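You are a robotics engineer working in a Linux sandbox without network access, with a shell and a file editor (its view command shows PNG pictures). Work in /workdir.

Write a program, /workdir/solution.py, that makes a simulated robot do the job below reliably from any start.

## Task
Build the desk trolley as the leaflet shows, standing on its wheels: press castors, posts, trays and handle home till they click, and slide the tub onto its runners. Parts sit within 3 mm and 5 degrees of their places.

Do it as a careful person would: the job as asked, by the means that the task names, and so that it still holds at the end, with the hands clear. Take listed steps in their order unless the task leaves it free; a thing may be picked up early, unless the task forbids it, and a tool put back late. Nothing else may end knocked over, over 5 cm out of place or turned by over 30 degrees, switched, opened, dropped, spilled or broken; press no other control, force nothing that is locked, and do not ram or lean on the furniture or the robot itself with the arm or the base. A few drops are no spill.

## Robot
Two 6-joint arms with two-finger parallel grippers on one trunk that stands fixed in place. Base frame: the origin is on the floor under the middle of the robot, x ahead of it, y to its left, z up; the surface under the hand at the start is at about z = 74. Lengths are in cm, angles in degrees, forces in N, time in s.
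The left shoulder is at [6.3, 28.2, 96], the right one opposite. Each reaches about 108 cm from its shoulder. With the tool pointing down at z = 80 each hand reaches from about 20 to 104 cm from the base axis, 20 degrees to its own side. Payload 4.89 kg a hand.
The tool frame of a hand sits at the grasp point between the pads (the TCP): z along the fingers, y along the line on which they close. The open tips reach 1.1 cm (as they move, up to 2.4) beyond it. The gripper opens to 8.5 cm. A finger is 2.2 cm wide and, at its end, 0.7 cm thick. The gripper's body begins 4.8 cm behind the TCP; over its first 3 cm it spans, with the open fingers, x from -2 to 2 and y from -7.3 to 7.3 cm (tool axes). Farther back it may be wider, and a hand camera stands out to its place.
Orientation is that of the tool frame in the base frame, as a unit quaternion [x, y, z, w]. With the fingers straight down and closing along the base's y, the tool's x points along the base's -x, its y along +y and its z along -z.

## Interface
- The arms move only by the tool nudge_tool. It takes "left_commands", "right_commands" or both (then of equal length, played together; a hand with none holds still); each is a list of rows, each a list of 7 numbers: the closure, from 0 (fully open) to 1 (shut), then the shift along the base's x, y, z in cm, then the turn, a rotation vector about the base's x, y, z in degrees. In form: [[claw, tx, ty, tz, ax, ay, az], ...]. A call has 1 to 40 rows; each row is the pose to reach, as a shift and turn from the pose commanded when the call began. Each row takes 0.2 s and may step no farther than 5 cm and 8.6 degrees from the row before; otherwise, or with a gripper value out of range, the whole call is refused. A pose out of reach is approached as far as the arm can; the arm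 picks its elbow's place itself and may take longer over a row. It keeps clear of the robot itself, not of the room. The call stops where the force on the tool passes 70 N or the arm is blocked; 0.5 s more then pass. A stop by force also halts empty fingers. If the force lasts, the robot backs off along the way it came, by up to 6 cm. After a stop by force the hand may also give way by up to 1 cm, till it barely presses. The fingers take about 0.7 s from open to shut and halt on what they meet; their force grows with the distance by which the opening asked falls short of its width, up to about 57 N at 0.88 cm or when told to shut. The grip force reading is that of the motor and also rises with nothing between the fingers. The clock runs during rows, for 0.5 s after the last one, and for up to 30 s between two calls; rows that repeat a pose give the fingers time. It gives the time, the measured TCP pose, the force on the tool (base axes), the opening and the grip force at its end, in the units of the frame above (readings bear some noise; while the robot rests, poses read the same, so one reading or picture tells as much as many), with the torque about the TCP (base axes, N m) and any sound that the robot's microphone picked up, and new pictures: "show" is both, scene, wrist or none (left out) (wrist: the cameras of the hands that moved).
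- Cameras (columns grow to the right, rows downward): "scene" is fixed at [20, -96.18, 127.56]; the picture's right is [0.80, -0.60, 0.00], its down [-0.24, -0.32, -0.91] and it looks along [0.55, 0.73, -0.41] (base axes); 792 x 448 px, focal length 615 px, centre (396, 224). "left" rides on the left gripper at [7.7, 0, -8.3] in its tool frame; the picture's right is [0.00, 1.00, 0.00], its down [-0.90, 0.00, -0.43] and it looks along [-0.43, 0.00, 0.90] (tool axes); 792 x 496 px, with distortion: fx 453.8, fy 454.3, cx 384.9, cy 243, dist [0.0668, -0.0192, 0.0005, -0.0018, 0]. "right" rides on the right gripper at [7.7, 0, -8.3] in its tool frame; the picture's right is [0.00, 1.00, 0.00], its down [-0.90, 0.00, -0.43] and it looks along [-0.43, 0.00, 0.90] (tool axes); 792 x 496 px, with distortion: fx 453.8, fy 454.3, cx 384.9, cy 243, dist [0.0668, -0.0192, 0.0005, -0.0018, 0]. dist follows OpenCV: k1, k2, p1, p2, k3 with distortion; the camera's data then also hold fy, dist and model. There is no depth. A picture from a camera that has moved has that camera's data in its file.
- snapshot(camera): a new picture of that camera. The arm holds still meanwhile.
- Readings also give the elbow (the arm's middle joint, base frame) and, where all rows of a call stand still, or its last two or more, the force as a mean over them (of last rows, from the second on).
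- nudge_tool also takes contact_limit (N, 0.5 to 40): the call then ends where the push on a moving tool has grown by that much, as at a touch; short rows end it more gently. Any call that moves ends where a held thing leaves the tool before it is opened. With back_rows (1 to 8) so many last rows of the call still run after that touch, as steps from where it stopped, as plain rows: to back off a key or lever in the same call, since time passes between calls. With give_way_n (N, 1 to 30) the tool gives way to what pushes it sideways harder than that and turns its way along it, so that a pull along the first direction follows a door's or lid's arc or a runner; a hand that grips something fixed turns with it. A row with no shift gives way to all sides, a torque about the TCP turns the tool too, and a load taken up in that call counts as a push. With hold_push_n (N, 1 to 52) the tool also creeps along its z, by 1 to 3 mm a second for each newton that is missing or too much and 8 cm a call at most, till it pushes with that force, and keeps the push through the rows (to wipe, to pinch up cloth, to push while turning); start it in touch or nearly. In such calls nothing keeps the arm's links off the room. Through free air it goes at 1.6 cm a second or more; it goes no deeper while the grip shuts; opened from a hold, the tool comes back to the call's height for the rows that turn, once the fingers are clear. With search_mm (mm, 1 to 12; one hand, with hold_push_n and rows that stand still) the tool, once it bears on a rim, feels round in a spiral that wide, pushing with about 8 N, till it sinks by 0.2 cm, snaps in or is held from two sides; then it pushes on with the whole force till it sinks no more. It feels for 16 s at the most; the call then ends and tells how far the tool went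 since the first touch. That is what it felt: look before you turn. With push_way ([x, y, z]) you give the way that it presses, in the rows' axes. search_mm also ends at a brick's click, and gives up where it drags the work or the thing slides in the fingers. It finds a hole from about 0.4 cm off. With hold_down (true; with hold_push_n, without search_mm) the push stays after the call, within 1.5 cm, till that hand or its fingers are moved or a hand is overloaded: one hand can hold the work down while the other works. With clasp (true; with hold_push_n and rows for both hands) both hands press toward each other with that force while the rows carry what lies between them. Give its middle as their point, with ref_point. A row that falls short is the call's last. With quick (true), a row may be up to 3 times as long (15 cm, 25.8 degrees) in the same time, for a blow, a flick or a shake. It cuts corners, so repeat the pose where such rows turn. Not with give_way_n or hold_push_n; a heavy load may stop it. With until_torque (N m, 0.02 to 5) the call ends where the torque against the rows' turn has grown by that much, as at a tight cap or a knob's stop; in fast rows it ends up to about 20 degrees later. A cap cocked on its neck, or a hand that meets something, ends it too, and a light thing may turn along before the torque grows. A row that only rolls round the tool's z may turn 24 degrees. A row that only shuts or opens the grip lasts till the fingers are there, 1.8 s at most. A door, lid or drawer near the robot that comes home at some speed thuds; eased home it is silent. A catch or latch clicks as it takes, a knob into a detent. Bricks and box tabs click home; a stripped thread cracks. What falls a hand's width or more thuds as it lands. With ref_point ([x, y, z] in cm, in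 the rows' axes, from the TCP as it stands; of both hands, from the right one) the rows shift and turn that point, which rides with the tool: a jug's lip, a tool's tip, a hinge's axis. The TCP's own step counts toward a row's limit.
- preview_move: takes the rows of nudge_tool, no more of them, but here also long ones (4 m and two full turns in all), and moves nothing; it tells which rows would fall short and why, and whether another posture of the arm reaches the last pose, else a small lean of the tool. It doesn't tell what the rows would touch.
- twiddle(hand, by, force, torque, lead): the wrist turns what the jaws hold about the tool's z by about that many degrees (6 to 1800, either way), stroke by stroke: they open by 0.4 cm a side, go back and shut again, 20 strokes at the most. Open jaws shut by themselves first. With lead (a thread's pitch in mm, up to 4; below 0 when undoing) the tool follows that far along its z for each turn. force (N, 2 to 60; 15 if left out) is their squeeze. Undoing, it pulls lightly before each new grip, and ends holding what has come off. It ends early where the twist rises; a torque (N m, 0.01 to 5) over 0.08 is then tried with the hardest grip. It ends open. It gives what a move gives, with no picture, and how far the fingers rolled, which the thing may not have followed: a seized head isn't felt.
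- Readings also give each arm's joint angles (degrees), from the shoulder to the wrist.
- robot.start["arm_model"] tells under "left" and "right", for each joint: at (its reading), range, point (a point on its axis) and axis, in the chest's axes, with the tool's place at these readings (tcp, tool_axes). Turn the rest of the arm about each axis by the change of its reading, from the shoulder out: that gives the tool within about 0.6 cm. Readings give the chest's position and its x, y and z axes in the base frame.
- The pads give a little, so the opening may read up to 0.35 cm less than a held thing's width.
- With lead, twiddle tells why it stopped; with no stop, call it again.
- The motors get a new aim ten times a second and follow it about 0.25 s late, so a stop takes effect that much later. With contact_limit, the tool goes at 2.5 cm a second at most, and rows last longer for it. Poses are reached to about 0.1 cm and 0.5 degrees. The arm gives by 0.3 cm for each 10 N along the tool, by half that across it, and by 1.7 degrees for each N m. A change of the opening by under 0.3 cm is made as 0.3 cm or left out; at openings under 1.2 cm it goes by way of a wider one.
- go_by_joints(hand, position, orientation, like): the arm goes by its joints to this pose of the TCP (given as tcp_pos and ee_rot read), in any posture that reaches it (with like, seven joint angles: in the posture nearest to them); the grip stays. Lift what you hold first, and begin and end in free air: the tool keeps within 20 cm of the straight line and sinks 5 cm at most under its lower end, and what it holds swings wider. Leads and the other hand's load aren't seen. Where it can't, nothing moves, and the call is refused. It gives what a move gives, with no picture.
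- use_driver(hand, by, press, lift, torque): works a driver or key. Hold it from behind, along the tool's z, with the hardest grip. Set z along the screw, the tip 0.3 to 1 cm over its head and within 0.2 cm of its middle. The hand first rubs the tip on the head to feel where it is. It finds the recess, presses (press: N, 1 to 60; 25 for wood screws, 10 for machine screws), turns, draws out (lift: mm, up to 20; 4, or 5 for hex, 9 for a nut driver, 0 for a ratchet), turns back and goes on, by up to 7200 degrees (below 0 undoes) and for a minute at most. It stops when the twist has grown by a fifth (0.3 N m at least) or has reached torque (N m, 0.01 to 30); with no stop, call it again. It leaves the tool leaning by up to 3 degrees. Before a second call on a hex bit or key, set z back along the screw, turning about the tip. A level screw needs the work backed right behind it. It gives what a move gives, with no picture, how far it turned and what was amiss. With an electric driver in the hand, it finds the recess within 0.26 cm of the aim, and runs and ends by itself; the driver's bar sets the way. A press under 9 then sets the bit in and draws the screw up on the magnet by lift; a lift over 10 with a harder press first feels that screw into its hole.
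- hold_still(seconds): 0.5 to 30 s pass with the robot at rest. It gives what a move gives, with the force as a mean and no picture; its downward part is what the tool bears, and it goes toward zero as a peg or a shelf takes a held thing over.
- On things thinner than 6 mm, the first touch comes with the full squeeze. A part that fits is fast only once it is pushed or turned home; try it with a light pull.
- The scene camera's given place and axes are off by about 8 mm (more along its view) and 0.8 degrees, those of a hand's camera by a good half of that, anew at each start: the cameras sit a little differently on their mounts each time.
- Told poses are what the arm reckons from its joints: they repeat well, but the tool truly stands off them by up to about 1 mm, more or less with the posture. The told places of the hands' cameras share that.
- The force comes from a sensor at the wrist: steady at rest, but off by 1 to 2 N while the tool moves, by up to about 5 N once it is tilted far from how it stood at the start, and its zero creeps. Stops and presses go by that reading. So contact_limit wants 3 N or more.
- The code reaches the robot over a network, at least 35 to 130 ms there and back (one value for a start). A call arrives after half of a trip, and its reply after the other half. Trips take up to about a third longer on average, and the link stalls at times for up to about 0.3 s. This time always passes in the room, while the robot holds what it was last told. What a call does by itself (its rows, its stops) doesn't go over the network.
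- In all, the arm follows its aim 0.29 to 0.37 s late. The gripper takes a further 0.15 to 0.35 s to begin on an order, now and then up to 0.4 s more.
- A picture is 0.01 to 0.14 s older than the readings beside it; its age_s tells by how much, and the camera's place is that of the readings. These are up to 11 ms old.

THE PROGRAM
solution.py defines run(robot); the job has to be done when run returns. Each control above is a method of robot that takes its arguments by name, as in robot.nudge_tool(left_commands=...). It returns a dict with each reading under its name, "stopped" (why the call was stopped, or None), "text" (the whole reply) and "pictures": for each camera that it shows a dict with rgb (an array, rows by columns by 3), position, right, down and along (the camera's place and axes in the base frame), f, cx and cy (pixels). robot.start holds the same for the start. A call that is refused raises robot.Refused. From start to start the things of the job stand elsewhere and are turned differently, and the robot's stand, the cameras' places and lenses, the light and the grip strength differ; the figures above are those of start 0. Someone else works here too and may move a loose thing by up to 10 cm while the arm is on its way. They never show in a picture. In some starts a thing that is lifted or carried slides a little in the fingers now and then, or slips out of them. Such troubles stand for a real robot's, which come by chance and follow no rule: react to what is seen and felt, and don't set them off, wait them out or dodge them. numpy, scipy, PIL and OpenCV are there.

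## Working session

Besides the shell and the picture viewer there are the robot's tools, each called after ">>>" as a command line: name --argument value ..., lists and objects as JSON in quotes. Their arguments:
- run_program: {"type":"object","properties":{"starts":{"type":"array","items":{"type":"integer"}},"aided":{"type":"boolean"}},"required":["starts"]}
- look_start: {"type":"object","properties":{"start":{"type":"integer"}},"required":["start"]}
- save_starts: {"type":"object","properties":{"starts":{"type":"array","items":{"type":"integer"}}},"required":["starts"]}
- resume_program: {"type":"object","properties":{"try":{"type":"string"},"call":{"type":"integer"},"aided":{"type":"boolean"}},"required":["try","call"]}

Start 0 reads:
t: 0.0
left_tcp_pos: [52.28, 29.62, 103.23]
left_ee_rot: [0.0, 1.0, 0.0, 0.0]
left_ft_force: [0.0, 0.0, 0.0]
left_torque: [0.0, 0.0, 0.0]
left_grip_width: 8.52
left_gripper_force: 0.1
left_joint angles: [-1.3, -2.2, 0.0, 108.5, 106.3, 90.0, -1.3]
left_elbow: [4.41, 41.28, 138.51]
right_tcp_pos: [57.67, -19.64, 99.76]
right_ee_rot: [0.0, 1.0, 0.0, 0.0]
right_ft_force: [0.0, 0.0, 0.0]
right_torque: [0.0, 0.0, 0.0]
right_grip_width: 8.52
right_gripper_force: 0.1
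right_joint angles: [9.6, 10.8, 0.0, 99.8, 110.6, 90.0, 9.6]
right_elbow: [13.7, -40.0, 137.71]
chest position: [0.01, 0.02, 96.01]
chest axes: [[1.0, -0.0002, 0.0], [0.0002, 1.0, 0.0], [0.0, 0.0, 1.0]]
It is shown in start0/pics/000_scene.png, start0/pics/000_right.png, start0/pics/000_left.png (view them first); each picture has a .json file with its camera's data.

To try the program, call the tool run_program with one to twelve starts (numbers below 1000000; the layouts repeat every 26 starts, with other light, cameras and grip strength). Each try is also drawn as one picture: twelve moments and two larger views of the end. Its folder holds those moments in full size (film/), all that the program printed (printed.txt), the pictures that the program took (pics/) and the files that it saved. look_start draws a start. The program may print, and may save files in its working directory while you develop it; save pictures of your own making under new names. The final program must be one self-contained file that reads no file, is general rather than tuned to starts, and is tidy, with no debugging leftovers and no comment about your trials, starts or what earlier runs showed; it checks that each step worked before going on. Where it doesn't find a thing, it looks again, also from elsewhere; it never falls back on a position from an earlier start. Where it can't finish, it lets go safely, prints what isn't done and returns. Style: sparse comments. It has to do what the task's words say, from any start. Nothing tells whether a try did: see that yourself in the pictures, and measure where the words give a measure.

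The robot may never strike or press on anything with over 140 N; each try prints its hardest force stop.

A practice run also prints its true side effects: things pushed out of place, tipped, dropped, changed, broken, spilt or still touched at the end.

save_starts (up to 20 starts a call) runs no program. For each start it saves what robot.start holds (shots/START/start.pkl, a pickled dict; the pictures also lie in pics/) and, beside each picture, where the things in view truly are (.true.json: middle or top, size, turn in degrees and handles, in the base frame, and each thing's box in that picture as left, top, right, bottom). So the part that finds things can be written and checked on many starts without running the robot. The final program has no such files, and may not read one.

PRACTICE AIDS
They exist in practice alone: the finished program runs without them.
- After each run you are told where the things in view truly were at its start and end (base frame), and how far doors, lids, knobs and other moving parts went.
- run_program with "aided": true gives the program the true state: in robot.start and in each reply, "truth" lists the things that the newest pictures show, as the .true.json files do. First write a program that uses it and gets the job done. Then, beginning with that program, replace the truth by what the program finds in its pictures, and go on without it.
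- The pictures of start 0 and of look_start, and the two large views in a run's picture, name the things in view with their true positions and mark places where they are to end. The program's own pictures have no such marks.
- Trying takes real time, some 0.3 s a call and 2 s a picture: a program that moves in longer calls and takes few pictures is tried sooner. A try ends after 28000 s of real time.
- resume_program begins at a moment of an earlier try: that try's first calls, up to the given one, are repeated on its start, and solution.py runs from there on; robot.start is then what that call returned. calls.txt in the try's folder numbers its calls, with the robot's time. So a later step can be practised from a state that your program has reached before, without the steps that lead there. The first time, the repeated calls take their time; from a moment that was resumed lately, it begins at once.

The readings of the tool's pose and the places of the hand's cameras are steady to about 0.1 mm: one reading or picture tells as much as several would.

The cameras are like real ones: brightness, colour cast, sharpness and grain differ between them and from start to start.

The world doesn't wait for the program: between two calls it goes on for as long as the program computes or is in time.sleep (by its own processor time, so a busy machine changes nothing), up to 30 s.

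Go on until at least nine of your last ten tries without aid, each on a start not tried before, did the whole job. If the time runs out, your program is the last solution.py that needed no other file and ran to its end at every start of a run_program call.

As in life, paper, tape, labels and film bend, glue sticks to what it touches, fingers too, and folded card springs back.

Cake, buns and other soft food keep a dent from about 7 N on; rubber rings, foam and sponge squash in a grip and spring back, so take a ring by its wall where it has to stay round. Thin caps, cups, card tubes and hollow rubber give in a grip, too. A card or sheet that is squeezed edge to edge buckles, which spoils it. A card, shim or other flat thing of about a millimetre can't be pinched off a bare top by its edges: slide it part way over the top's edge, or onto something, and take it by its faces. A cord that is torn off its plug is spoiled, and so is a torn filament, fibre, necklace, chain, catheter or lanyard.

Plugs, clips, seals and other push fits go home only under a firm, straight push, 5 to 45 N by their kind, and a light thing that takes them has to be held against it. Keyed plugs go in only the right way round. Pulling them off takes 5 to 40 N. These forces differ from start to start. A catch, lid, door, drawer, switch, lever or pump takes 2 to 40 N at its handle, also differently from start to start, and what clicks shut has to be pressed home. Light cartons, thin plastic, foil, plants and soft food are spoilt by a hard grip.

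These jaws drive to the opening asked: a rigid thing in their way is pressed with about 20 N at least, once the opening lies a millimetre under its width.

```bash
cd /workdir; ls -laR . | head -100; nproc; free -g; python3 -c "import numpy, scipy, cv2, PIL; print(numpy.__version__, scipy.__version__, cv2.__version__, PIL.__version__)"; python3 --version
```

```text
.:
total 16
drwxr-xr-x  4 agent agent 4096 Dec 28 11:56 .
drwxr-xr-x 22 root  root  4096 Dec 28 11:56 ..
drwxr-xr-x  2 agent agent 4096 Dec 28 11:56 pics
drwxr-xr-x  3 agent agent 4096 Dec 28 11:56 start0

./pics:
total 8
drwxr-xr-x 2 agent agent 4096 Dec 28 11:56 .
drwxr-xr-x 4 agent agent 4096 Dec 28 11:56 ..

./start0:
total 12
drwxr-xr-x 3 agent agent 4096 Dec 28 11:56 .
drwxr-xr-x 4 agent agent 4096 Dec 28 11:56 ..
drwxr-xr-x 2 agent agent 4096 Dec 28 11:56 pics

./start0/pics:
total 1648
drwxr-xr-x 2 agent agent   4096 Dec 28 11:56 .
drwxr-xr-x 3 agent agent   4096 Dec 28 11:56 ..
-rw-r--r-- 1 agent agent    274 Jan  1  1970 000_left.json
-rw-r--r-- 1 agent agent 570325 Jan  1  1970 000_left.png
-rw-r--r-- 1 agent agent    275 Jan  1  1970 000_right.json
-rw-r--r-- 1 agent agent 538748 Jan  1  1970 000_right.png
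-rw-r--r-- 1 agent agent    194 Jan  1  1970 000_scene.json
-rw-r--r-- 1 agent agent 552387 Jan  1  1970 000_scene.png
2
               total        used        free      shared  buff/cache   available
Mem:               3           0           3           0           0           3
Swap:              0           0           0
2.3.5 1.16.1 4.12.0 12.3.0
Python 3.13.15
```

View /workdir/start0/pics/000_scene.png

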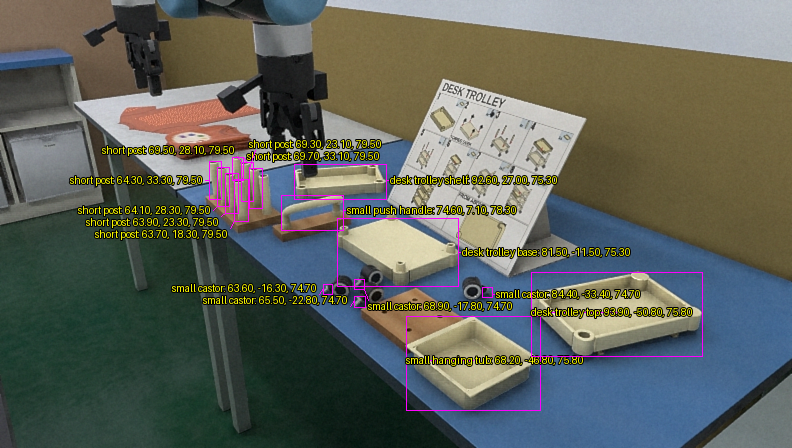

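View /workdir/start0/pics/000_right.png

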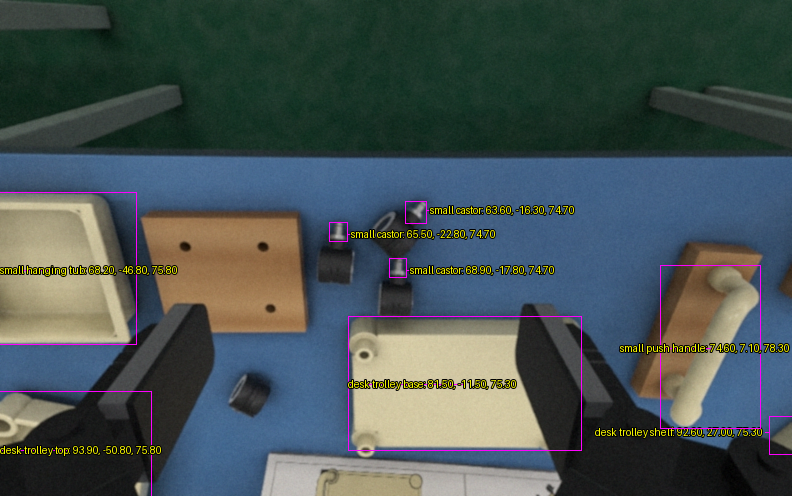

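View /workdir/start0/pics/000_left.png

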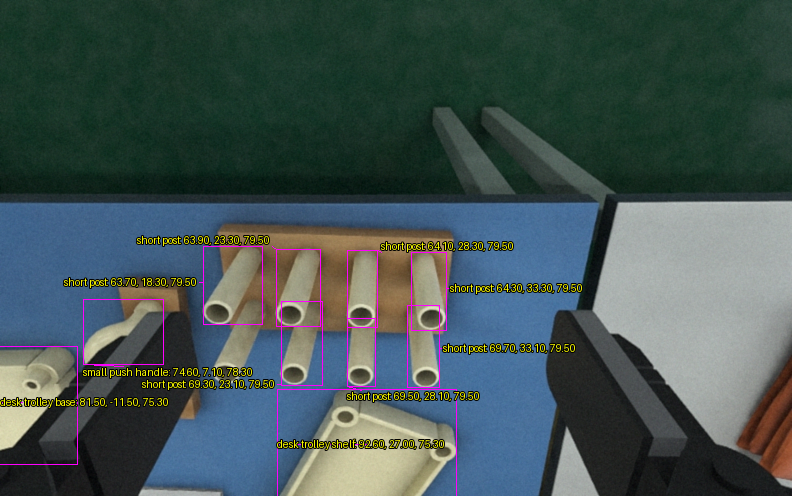

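>>> save_starts --starts '[0,1,2,3,4,5,6,7,8,9,10,11,12,13,14,15,16,17,18,19]'

```text
shots/0: start.pkl, pics/000_scene.true.json, pics/000_right.true.json, pics/000_left.true.json
shots/1: start.pkl, pics/000_scene.true.json, pics/000_right.true.json, pics/000_left.true.json
shots/2: start.pkl, pics/000_scene.true.json, pics/000_right.true.json, pics/000_left.true.json
shots/3: start.pkl, pics/000_scene.true.json, pics/000_right.true.json, pics/000_left.true.json
shots/4: start.pkl, pics/000_scene.true.json, pics/000_right.true.json, pics/000_left.true.json
shots/5: start.pkl, 
shots/6: start.pkl, pics/000_scene.true.json, pics/000_right.true.json, pics/000_left.true.json
shots/7: start.pkl, pics/000_scene.true.json, pics/000_right.true.json, pics/000_left.true.json
shots/8: start.pkl, pics/000_scene.true.json, pics/000_right.true.json, pics/000_left.true.json
shots/9: start.pkl, pics/000_scene.true.json, pics/000_right.true.json, pics/000_left.true.json
shots/10: start.pkl, pics/000_scene.true.json, pics/000_right.true.json, pics/000_left.true.json
shots/11: start.pkl, pics/000_scene.true.json, pics/000_right.true.json, pics/000_left.true.json
shots/12: start.pkl, pics/000_scene.true.json, pics/000_right.true.json, pics/000_left.true.json
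shots/13: start.pkl, pics/000_scene.true.json, pics/000_right.true.json, pics/000_left.true.json
shots/14: start.pkl, pics/000_scene.true.json, pics/000_right.true.json, pics/000_left.true.json
shots/15: start.pkl, pics/000_scene.true.json, pics/000_right.true.json, pics/000_left.true.json
shots/16: start.pkl, pics/000_scene.true.json, pics/000_right.true.json, pics/000_left.true.json
shots/17: start.pkl, pics/000_scene.true.json, pics/000_right.true.json, pics/000_left.true.json
shots/18: start.pkl, pics/000_scene.true.json, pics/000_right.true.json, pics/000_left.true.json
shots/19: start.pkl, pics/000_scene.true.json, pics/000_right.true.json, pics/000_left.true.json
```

```bash
cd /workdir; cat start0/pics/*.json; ls -R shots | head -40; pip list 2>/dev/null
```

```text
{"position": [44.64, 29.61, 111.47], "right": [0.0011, 1.0, -0.0007], "down": [0.9037, -0.0008, 0.4283], "along": [0.4283, -0.0012, -0.9037], "f": 453.8, "cx": 384.9, "cy": 243.0, "fy": 454.3, "dist": [0.0668, -0.0192, 0.0005, -0.0018, 0], "model": "radial", "age_s": 0.113}{"position": [49.96, -19.61, 108.09], "right": [0.0007, 1.0, -0.0003], "down": [0.9036, -0.0005, 0.4285], "along": [0.4285, -0.0006, -0.9036], "f": 453.8, "cx": 384.9, "cy": 243.0, "fy": 454.3, "dist": [0.0668, -0.0192, 0.0005, -0.0018, 0], "model": "radial", "age_s": 0.116}{"position": [20.0, -96.18, 127.56], "right": [0.8007, -0.599, 0.0], "down": [-0.2426, -0.3243, -0.9143], "along": [0.5477, 0.7321, -0.405], "f": 615.4, "cx": 396.0, "cy": 224.0, "age_s": 0.096}shots:
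0
1
10
11
12
13
14
15
16
17
18
19
2
3
4
5
6
7
8
9

shots/0:
pics
start.pkl

shots/0/pics:
000_left.json
000_left.png
000_left.true.json
000_right.json
000_right.png
000_right.true.json
000_scene.json
000_scene.png
000_scene.true.json

shots/1:
pics
start.pkl
```

```bash
cd /workdir; cat shots/0/pics/000_scene.true.json; echo; cat shots/0/pics/000_right.true.json; echo; ls -R shots/5; python3 -c "
import pickle
d=pickle.load(open('shots/0/start.pkl','rb'))
for k,v in d.items():
    if k=='pictures':
        for c,p in v.items(): print(c,{a:(b if a!='rgb' else b.shape) for a,b in p.items()})
    else: print(k,':',v)
"
```

```text
{"time_s": 0.0, "things": [{"name": "desk trolley base", "centre": [81.5, -11.5, 75.3], "size": [21.2, 14.2, 2.6], "yaw": -90.0, "tilt": 180, "foot_top_z": [74.0, 76.6], "box": [337, 218, 458, 286]}, {"name": "small hanging tub", "centre": [68.2, -46.8, 75.8], "size": [13.2, 12.4, 3.6], "yaw": -91.0, "tilt": 0, "foot_top_z": [74.0, 77.6], "box": [406, 316, 540, 410]}, {"name": "small castor", "centre": [65.5, -22.8, 74.7], "size": [1.5, 1.5, 1.5], "yaw": -5.0, "tilt": 52, "foot_top_z": [73.6, 75.7], "box": [354, 296, 365, 307]}, {"name": "small castor", "centre": [68.9, -17.8, 74.7], "size": [1.5, 1.5, 1.5], "yaw": -5.0, "tilt": 52, "foot_top_z": [73.6, 75.7], "box": [354, 279, 364, 289]}, {"name": "small castor", "centre": [84.4, -33.4, 74.7], "size": [1.5, 1.5, 1.5], "yaw": 143.0, "tilt": 52, "foot_top_z": [73.6, 75.7], "box": [482, 287, 492, 297]}, {"name": "small castor", "centre": [63.6, -16.3, 74.7], "size": [1.5, 1.5, 1.5], "yaw": -46.0, "tilt": 52, "foot_top_z": [73.6, 75.7], "box": [323, 284, 332, 294]}, {"name": "short post", "centre": [64.3, 33.3, 79.5], "size": [2.0, 2.0, 9.7], "yaw": -92.0, "tilt": 0, "foot_top_z": [74.6, 84.3], "box":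 [209, 161, 221, 199]}, {"name": "short post", "centre": [64.1, 28.3, 79.5], "size": [2.0, 2.0, 9.7], "yaw": -92.0, "tilt": 0, "foot_top_z": [74.6, 84.3], "box": [217, 167, 229, 206]}, {"name": "short post", "centre": [63.9, 23.3, 79.5], "size": [2.0, 2.0, 9.7], "yaw": -92.0, "tilt": 0, "foot_top_z": [74.6, 84.3], "box": [225, 173, 238, 213]}, {"name": "short post", "centre": [63.7, 18.3, 79.5], "size": [2.0, 2.0, 9.7], "yaw": -92.0, "tilt": 0, "foot_top_z": [74.6, 84.3], "box": [234, 179, 248, 221]}, {"name": "desk trolley shelf", "centre": [92.6, 27.0, 75.3], "size": [21.2, 14.2, 2.6], "yaw": -26.0, "tilt": 0, "foot_top_z": [74.0, 76.6], "box": [294, 164, 386, 199]}, {"name": "desk trolley top", "centre": [93.9, -50.8, 75.8], "size": [21.2, 14.2, 3.7], "yaw": 162.0, "tilt": 0, "foot_top_z": [74.0, 77.7], "box": [531, 272, 702, 356]}, {"name": "small push handle", "centre": [74.6, 7.1, 78.3], "size": [4.5, 13.6, 7.3], "yaw": -94.0, "tilt": 2, "foot_top_z": [74.5, 82.0], "box": [281, 195, 343, 230]}, {"name": "short post", "centre": [69.7, 33.1, 79.5], "size": [2.0, 2.0, 9.7], "yaw": -92.0, "tilt": 0, "foot_top_z": [74.6, 84.3], "box": [232, 157, 243, 180]}, {"name": "short post", "centre": [69.5, 28.1, 79.5], "size": [2.0, 2.0, 9.7], "yaw": -92.0, "tilt": 0, "foot_top_z": [74.6, 84.3], "box": [241, 162, 253, 201]}, {"name": "short post", "centre": [69.3, 23.1, 79.5], "size": [2.0, 2.0, 9.7], "yaw": -92.0, "tilt": 0, "foot_top_z": [74.6, 84.3], "box": [249, 168, 262, 208]}]}
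{"time_s": 0.0, "things": [{"name": "desk trolley base", "centre": [81.5, -11.5, 75.3], "size": [21.2, 14.2, 2.6], "yaw": -90.0, "tilt": 180, "foot_top_z": [74.0, 76.6], "box": [348, 316, 581, 450]}, {"name": "small hanging tub", "centre": [68.2, -46.8, 75.8], "size": [13.2, 12.4, 3.6], "yaw": -91.0, "tilt": 0, "foot_top_z": [74.0, 77.6], "box": [-30, 192, 136, 344]}, {"name": "small castor", "centre": [65.5, -22.8, 74.7], "size": [1.5, 1.5, 1.5], "yaw": -5.0, "tilt": 52, "foot_top_z": [73.6, 75.7], "box": [329, 222, 347, 241]}, {"name": "small castor", "centre": [68.9, -17.8, 74.7], "size": [1.5, 1.5, 1.5], "yaw": -5.0, "tilt": 52, "foot_top_z": [73.6, 75.7], "box": [389, 258, 406, 277]}, {"name": "small castor", "centre": [84.4, -33.4, 74.7], "size": [1.5, 1.5, 1.5], "yaw": 143.0, "tilt": 52, "foot_top_z": [73.6, 75.7]}, {"name": "small castor", "centre": [63.6, -16.3, 74.7], "size": [1.5, 1.5, 1.5], "yaw": -46.0, "tilt": 52, "foot_top_z": [73.6, 75.7], "box": [405, 201, 426, 223]}, {"name": "short post", "centre": [64.3, 33.3, 79.5], "size": [2.0, 2.0, 9.7], "yaw": -92.0, "tilt": 0, "foot_top_z": [74.6, 84.3]}, {"name": "short post", "centre": [64.1, 28.3, 79.5], "size": [2.0, 2.0, 9.7], "yaw": -92.0, "tilt": 0, "foot_top_z": [74.6, 84.3]}, {"name": "short post", "centre": [63.9, 23.3, 79.5], "size": [2.0, 2.0, 9.7], "yaw": -92.0, "tilt": 0, "foot_top_z": [74.6, 84.3]}, {"name": "short post", "centre": [63.7, 18.3, 79.5], "size": [2.0, 2.0, 9.7], "yaw": -92.0, "tilt": 0, "foot_top_z": [74.6, 84.3]}, {"name": "desk trolley shelf", "centre": [92.6, 27.0, 75.3], "size": [21.2, 14.2, 2.6], "yaw": -26.0, "tilt": 0, "foot_top_z": [74.0, 76.6], "box": [769, 416, 798, 454]}, {"name": "desk trolley top", "centre": [93.9, -50.8, 75.8], "size": [21.2, 14.2, 3.7], "yaw": 162.0, "tilt":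 0, "foot_top_z": [74.0, 77.7], "box": [-19, 391, 151, 506]}, {"name": "small push handle", "centre": [74.6, 7.1, 78.3], "size": [4.5, 13.6, 7.3], "yaw": -94.0, "tilt": 2, "foot_top_z": [74.5, 82.0], "box": [660, 265, 760, 428]}, {"name": "short post", "centre": [69.7, 33.1, 79.5], "size": [2.0, 2.0, 9.7], "yaw": -92.0, "tilt": 0, "foot_top_z": [74.6, 84.3]}, {"name": "short post", "centre": [69.5, 28.1, 79.5], "size": [2.0, 2.0, 9.7], "yaw": -92.0, "tilt": 0, "foot_top_z": [74.6, 84.3]}, {"name": "short post", "centre": [69.3, 23.1, 79.5], "size": [2.0, 2.0, 9.7], "yaw": -92.0, "tilt": 0, "foot_top_z": [74.6, 84.3]}]}
shots/5:
pics
start.pkl

shots/5/pics:
000_left.json
000_left.png
000_right.json
000_right.png
000_scene.json
000_scene.png
stopped : None
text : t: 0.0
left_tcp_pos: [52.28, 29.62, 103.23]
left_ee_rot: [0.0, 1.0, 0.0, 0.0]
left_ft_force: [0.0, 0.0, 0.0]
left_torque: [0.0, 0.0, 0.0]
left_grip_width: 8.52
left_gripper_force: 0.1
left_joint angles: [-1.3, -2.2, 0.0, 108.5, 106.3, 90.0, -1.3]
left_elbow: [4.41, 41.28, 138.51]
right_tcp_pos: [57.67, -19.64, 99.76]
right_ee_rot: [0.0, 1.0, 0.0, 0.0]
right_ft_force: [0.0, 0.0, 0.0]
right_torque: [0.0, 0.0, 0.0]
right_grip_width: 8.52
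right_gripper_force: 0.1
right_joint angles: [9.6, 10.8, 0.0, 99.8, 110.6, 90.0, 9.6]
right_elbow: [13.7, -40.0, 137.71]
chest position: [0.01, 0.02, 96.01]
chest axes: [[1.0, -0.0002, 0.0], [0.0002, 1.0, 0.0], [0.0, 0.0, 1.0]]
t : 0.0
left_tcp_pos : [52.28, 29.62, 103.23]
left_ee_rot : [0.0, 1.0, 0.0, 0.0]
left_ft_force : [0.0, 0.0, 0.0]
left_torque : [0.0, 0.0, 0.0]
left_grip_width : 8.52
left_gripper_force : 0.1
left_joint angles : [-1.3, -2.2, 0.0, 108.5, 106.3, 90.0, -1.3]
left_elbow : [4.41, 41.28, 138.51]
right_tcp_pos : [57.67, -19.64, 99.76]
right_ee_rot : [0.0, 1.0, 0.0, 0.0]
right_ft_force : [0.0, 0.0, 0.0]
right_torque : [0.0, 0.0, 0.0]
right_grip_width : 8.52
right_gripper_force : 0.1
right_joint angles : [9.6, 10.8, 0.0, 99.8, 110.6, 90.0, 9.6]
right_elbow : [13.7, -40.0, 137.71]
chest position : [0.01, 0.02, 96.01]
chest axes : [[1.0, -0.0002, 0.0], [0.0002, 1.0, 0.0], [0.0, 0.0, 1.0]]
scene {'position': array([ 20.  , -96.18, 127.56]), 'right': array([ 0.8007, -0.599 ,  0.    ]), 'down': array([-0.2426, -0.3243, -0.9143]), 'along': array([ 0.5477,  0.7321, -0.405 ]), 'f': 615.4, 'cx': 396.0, 'cy': 224.0, 'age_s': 0.096, 'rgb': (448, 792, 3)}
right {'position': array([ 49.96, -19.61, 108.09]), 'right': array([ 7.e-04,  1.e+00, -3.e-04]), 'down': array([ 9.036e-01, -5.000e-04,  4.285e-01]), 'along': array([ 4.285e-01, -6.000e-04, -9.036e-01]), 'f': 453.8, 'cx': 384.9, 'cy': 243.0, 'fy': 454.3, 'dist': array([ 0.0668, -0.0192,  0.0005, -0.0018,  0.    ]), 'model': 'radial', 'age_s': 0.116, 'rgb': (496, 792, 3)}
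left {'position': array([ 44.64,  29.61, 111.47]), 'right': array([ 1.1e-03,  1.0e+00, -7.0e-04]), 'down': array([ 9.037e-01, -8.000e-04,  4.283e-01]), 'along': array([ 0.4283, -0.0012, -0.9037]), 'f': 453.8, 'cx': 384.9, 'cy': 243.0, 'fy': 454.3, 'dist': array([ 0.0668, -0.0192,  0.0005, -0.0018,  0.    ]), 'model': 'radial', 'age_s': 0.113, 'rgb': (496, 792, 3)}
arm_model : {'left': {'at': [-1.29, -2.19, 0.0, 108.53, 106.33, 89.97, -1.31], 'range': [[-170.0, 170.0], [-95.0, 112.0], [0.0, 0.0], [2.0, 164.0], [-66.0, 273.0], [-170.0, 170.0], [-175.0, 175.0]], 'point': [[6.0, 42.0, 0.0], [6.31, 28.2, 0.0], [6.31, 28.2, 0.0], [4.39, 41.26, 42.47], [42.0, 42.11, 31.44], [42.28, 29.41, 31.44], [52.28, 29.63, 21.44]], 'axis': [[0.0, 0.0, -1.0], [-0.0225, 0.9997, 0.0], [0.0, 0.0, 0.0], [-0.0225, 0.9997, 0.0], [0.0225, -0.9997, 0.0], [0.9997, 0.0225, -0.0002], [0.0002, 0.0005, 1.0]], 'slides': [False, False, False, False, False, False, False], 'tcp': [52.28, 29.63, 7.23], 'tool_axes': [[-1.0, 0.0004, 0.0002], [0.0004, 1.0, -0.0005], [-0.0002, -0.0005, -1.0]]}, 'right': {'at': [9.63, 10.83, 0.0, 99.77, 110.62, 89.99, 9.63], 'range': [[-170.0, 170.0], [-95.0, 112.0], [0.0, 0.0], [2.0, 164.0], [-66.0, 273.0], [-170.0, 170.0], [-175.0, 175.0]], 'point': [[6.0, -42.0, 0.0], [3.69, -28.39, 0.0], [3.69, -28.39, 0.0], [13.76, -39.97, 41.74], [49.93, -33.84, 27.95], [47.81, -21.32, 27.95], [57.67, -19.64, 17.95]], 'axis': [[0.0, 0.0, 1.0], [-0.1673, 0.9859, 0.0], [0.0, 0.0, 0.0], [-0.1673, 0.9859, 0.0], [0.1673, -0.9859, 0.0], [-0.9859, -0.1673, -0.0002], [0.0002, 0.0001, -1.0]], 'slides': [False, False, False, False, False, False, False], 'tcp': [57.67, -19.64, 3.75], 'tool_axes': [[-1.0, 0.0, -0.0002], [0.0, 1.0, 0.0001], [0.0002, 0.0001, -1.0]]}}
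```

>>> save_starts --starts '[20,21,22,23,24,25,26,27,28,29,30,31]'

```text
shots/20: start.pkl, pics/000_scene.true.json, pics/000_right.true.json, pics/000_left.true.json
shots/21: start.pkl, pics/000_scene.true.json, pics/000_right.true.json, pics/000_left.true.json
shots/22: start.pkl, pics/000_scene.true.json, pics/000_right.true.json, pics/000_left.true.json
shots/23: start.pkl, pics/000_scene.true.json, pics/000_right.true.json, pics/000_left.true.json
shots/24: start.pkl, pics/000_scene.true.json, pics/000_right.true.json, pics/000_left.true.json
shots/25: start.pkl, pics/000_scene.true.json, pics/000_right.true.json, pics/000_left.true.json
shots/26: start.pkl, pics/000_scene.true.json, pics/000_right.true.json, pics/000_left.true.json
shots/27: start.pkl, pics/000_scene.true.json, pics/000_right.true.json, pics/000_left.true.json
shots/28: start.pkl, pics/000_scene.true.json, pics/000_right.true.json, pics/000_left.true.json
shots/29: start.pkl, pics/000_scene.true.json, pics/000_right.true.json, pics/000_left.true.json
shots/30: start.pkl, pics/000_scene.true.json, pics/000_right.true.json, pics/000_left.true.json
shots/31: start.pkl, 
```

```bash
cd /workdir; mkdir -p tmp; cat > tmp/mont.py <<'E'
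import sys,cv2,numpy as np
def mont(files,cols,out,scale=1.0,labels=None):
    ims=[cv2.imread(f) if isinstance(f,str) else f for f in files]
    h=max(i.shape[0] for i in ims);w=max(i.shape[1] for i in ims)
    rows=(len(ims)+cols-1)//cols
    M=np.zeros((rows*h,cols*w,3),np.uint8)
    for k,i in enumerate(ims):
        i=i.copy()
        if labels: cv2.putText(i,str(labels[k]),(5,25),0,0.8,(0,0,255),2)
        M[k//cols*h:k//cols*h+i.shape[0],k%cols*w:k%cols*w+i.shape[1]]=i
    if scale!=1: M=cv2.resize(M,None,fx=scale,fy=scale,interpolation=cv2.INTER_AREA if scale<1 else cv2.INTER_CUBIC)
    cv2.imwrite(out,M)
E
python3 -c "
import sys; sys.path.insert(0,'tmp')
from mont import *
for a in range(0,27,9):
    r=list(range(a,a+9))
    mont([f'shots/{i}/pics/000_scene.png' for i in r],3,f'tmp/m{a}.png',0.84,r)
"
```

```text
(no output)
```

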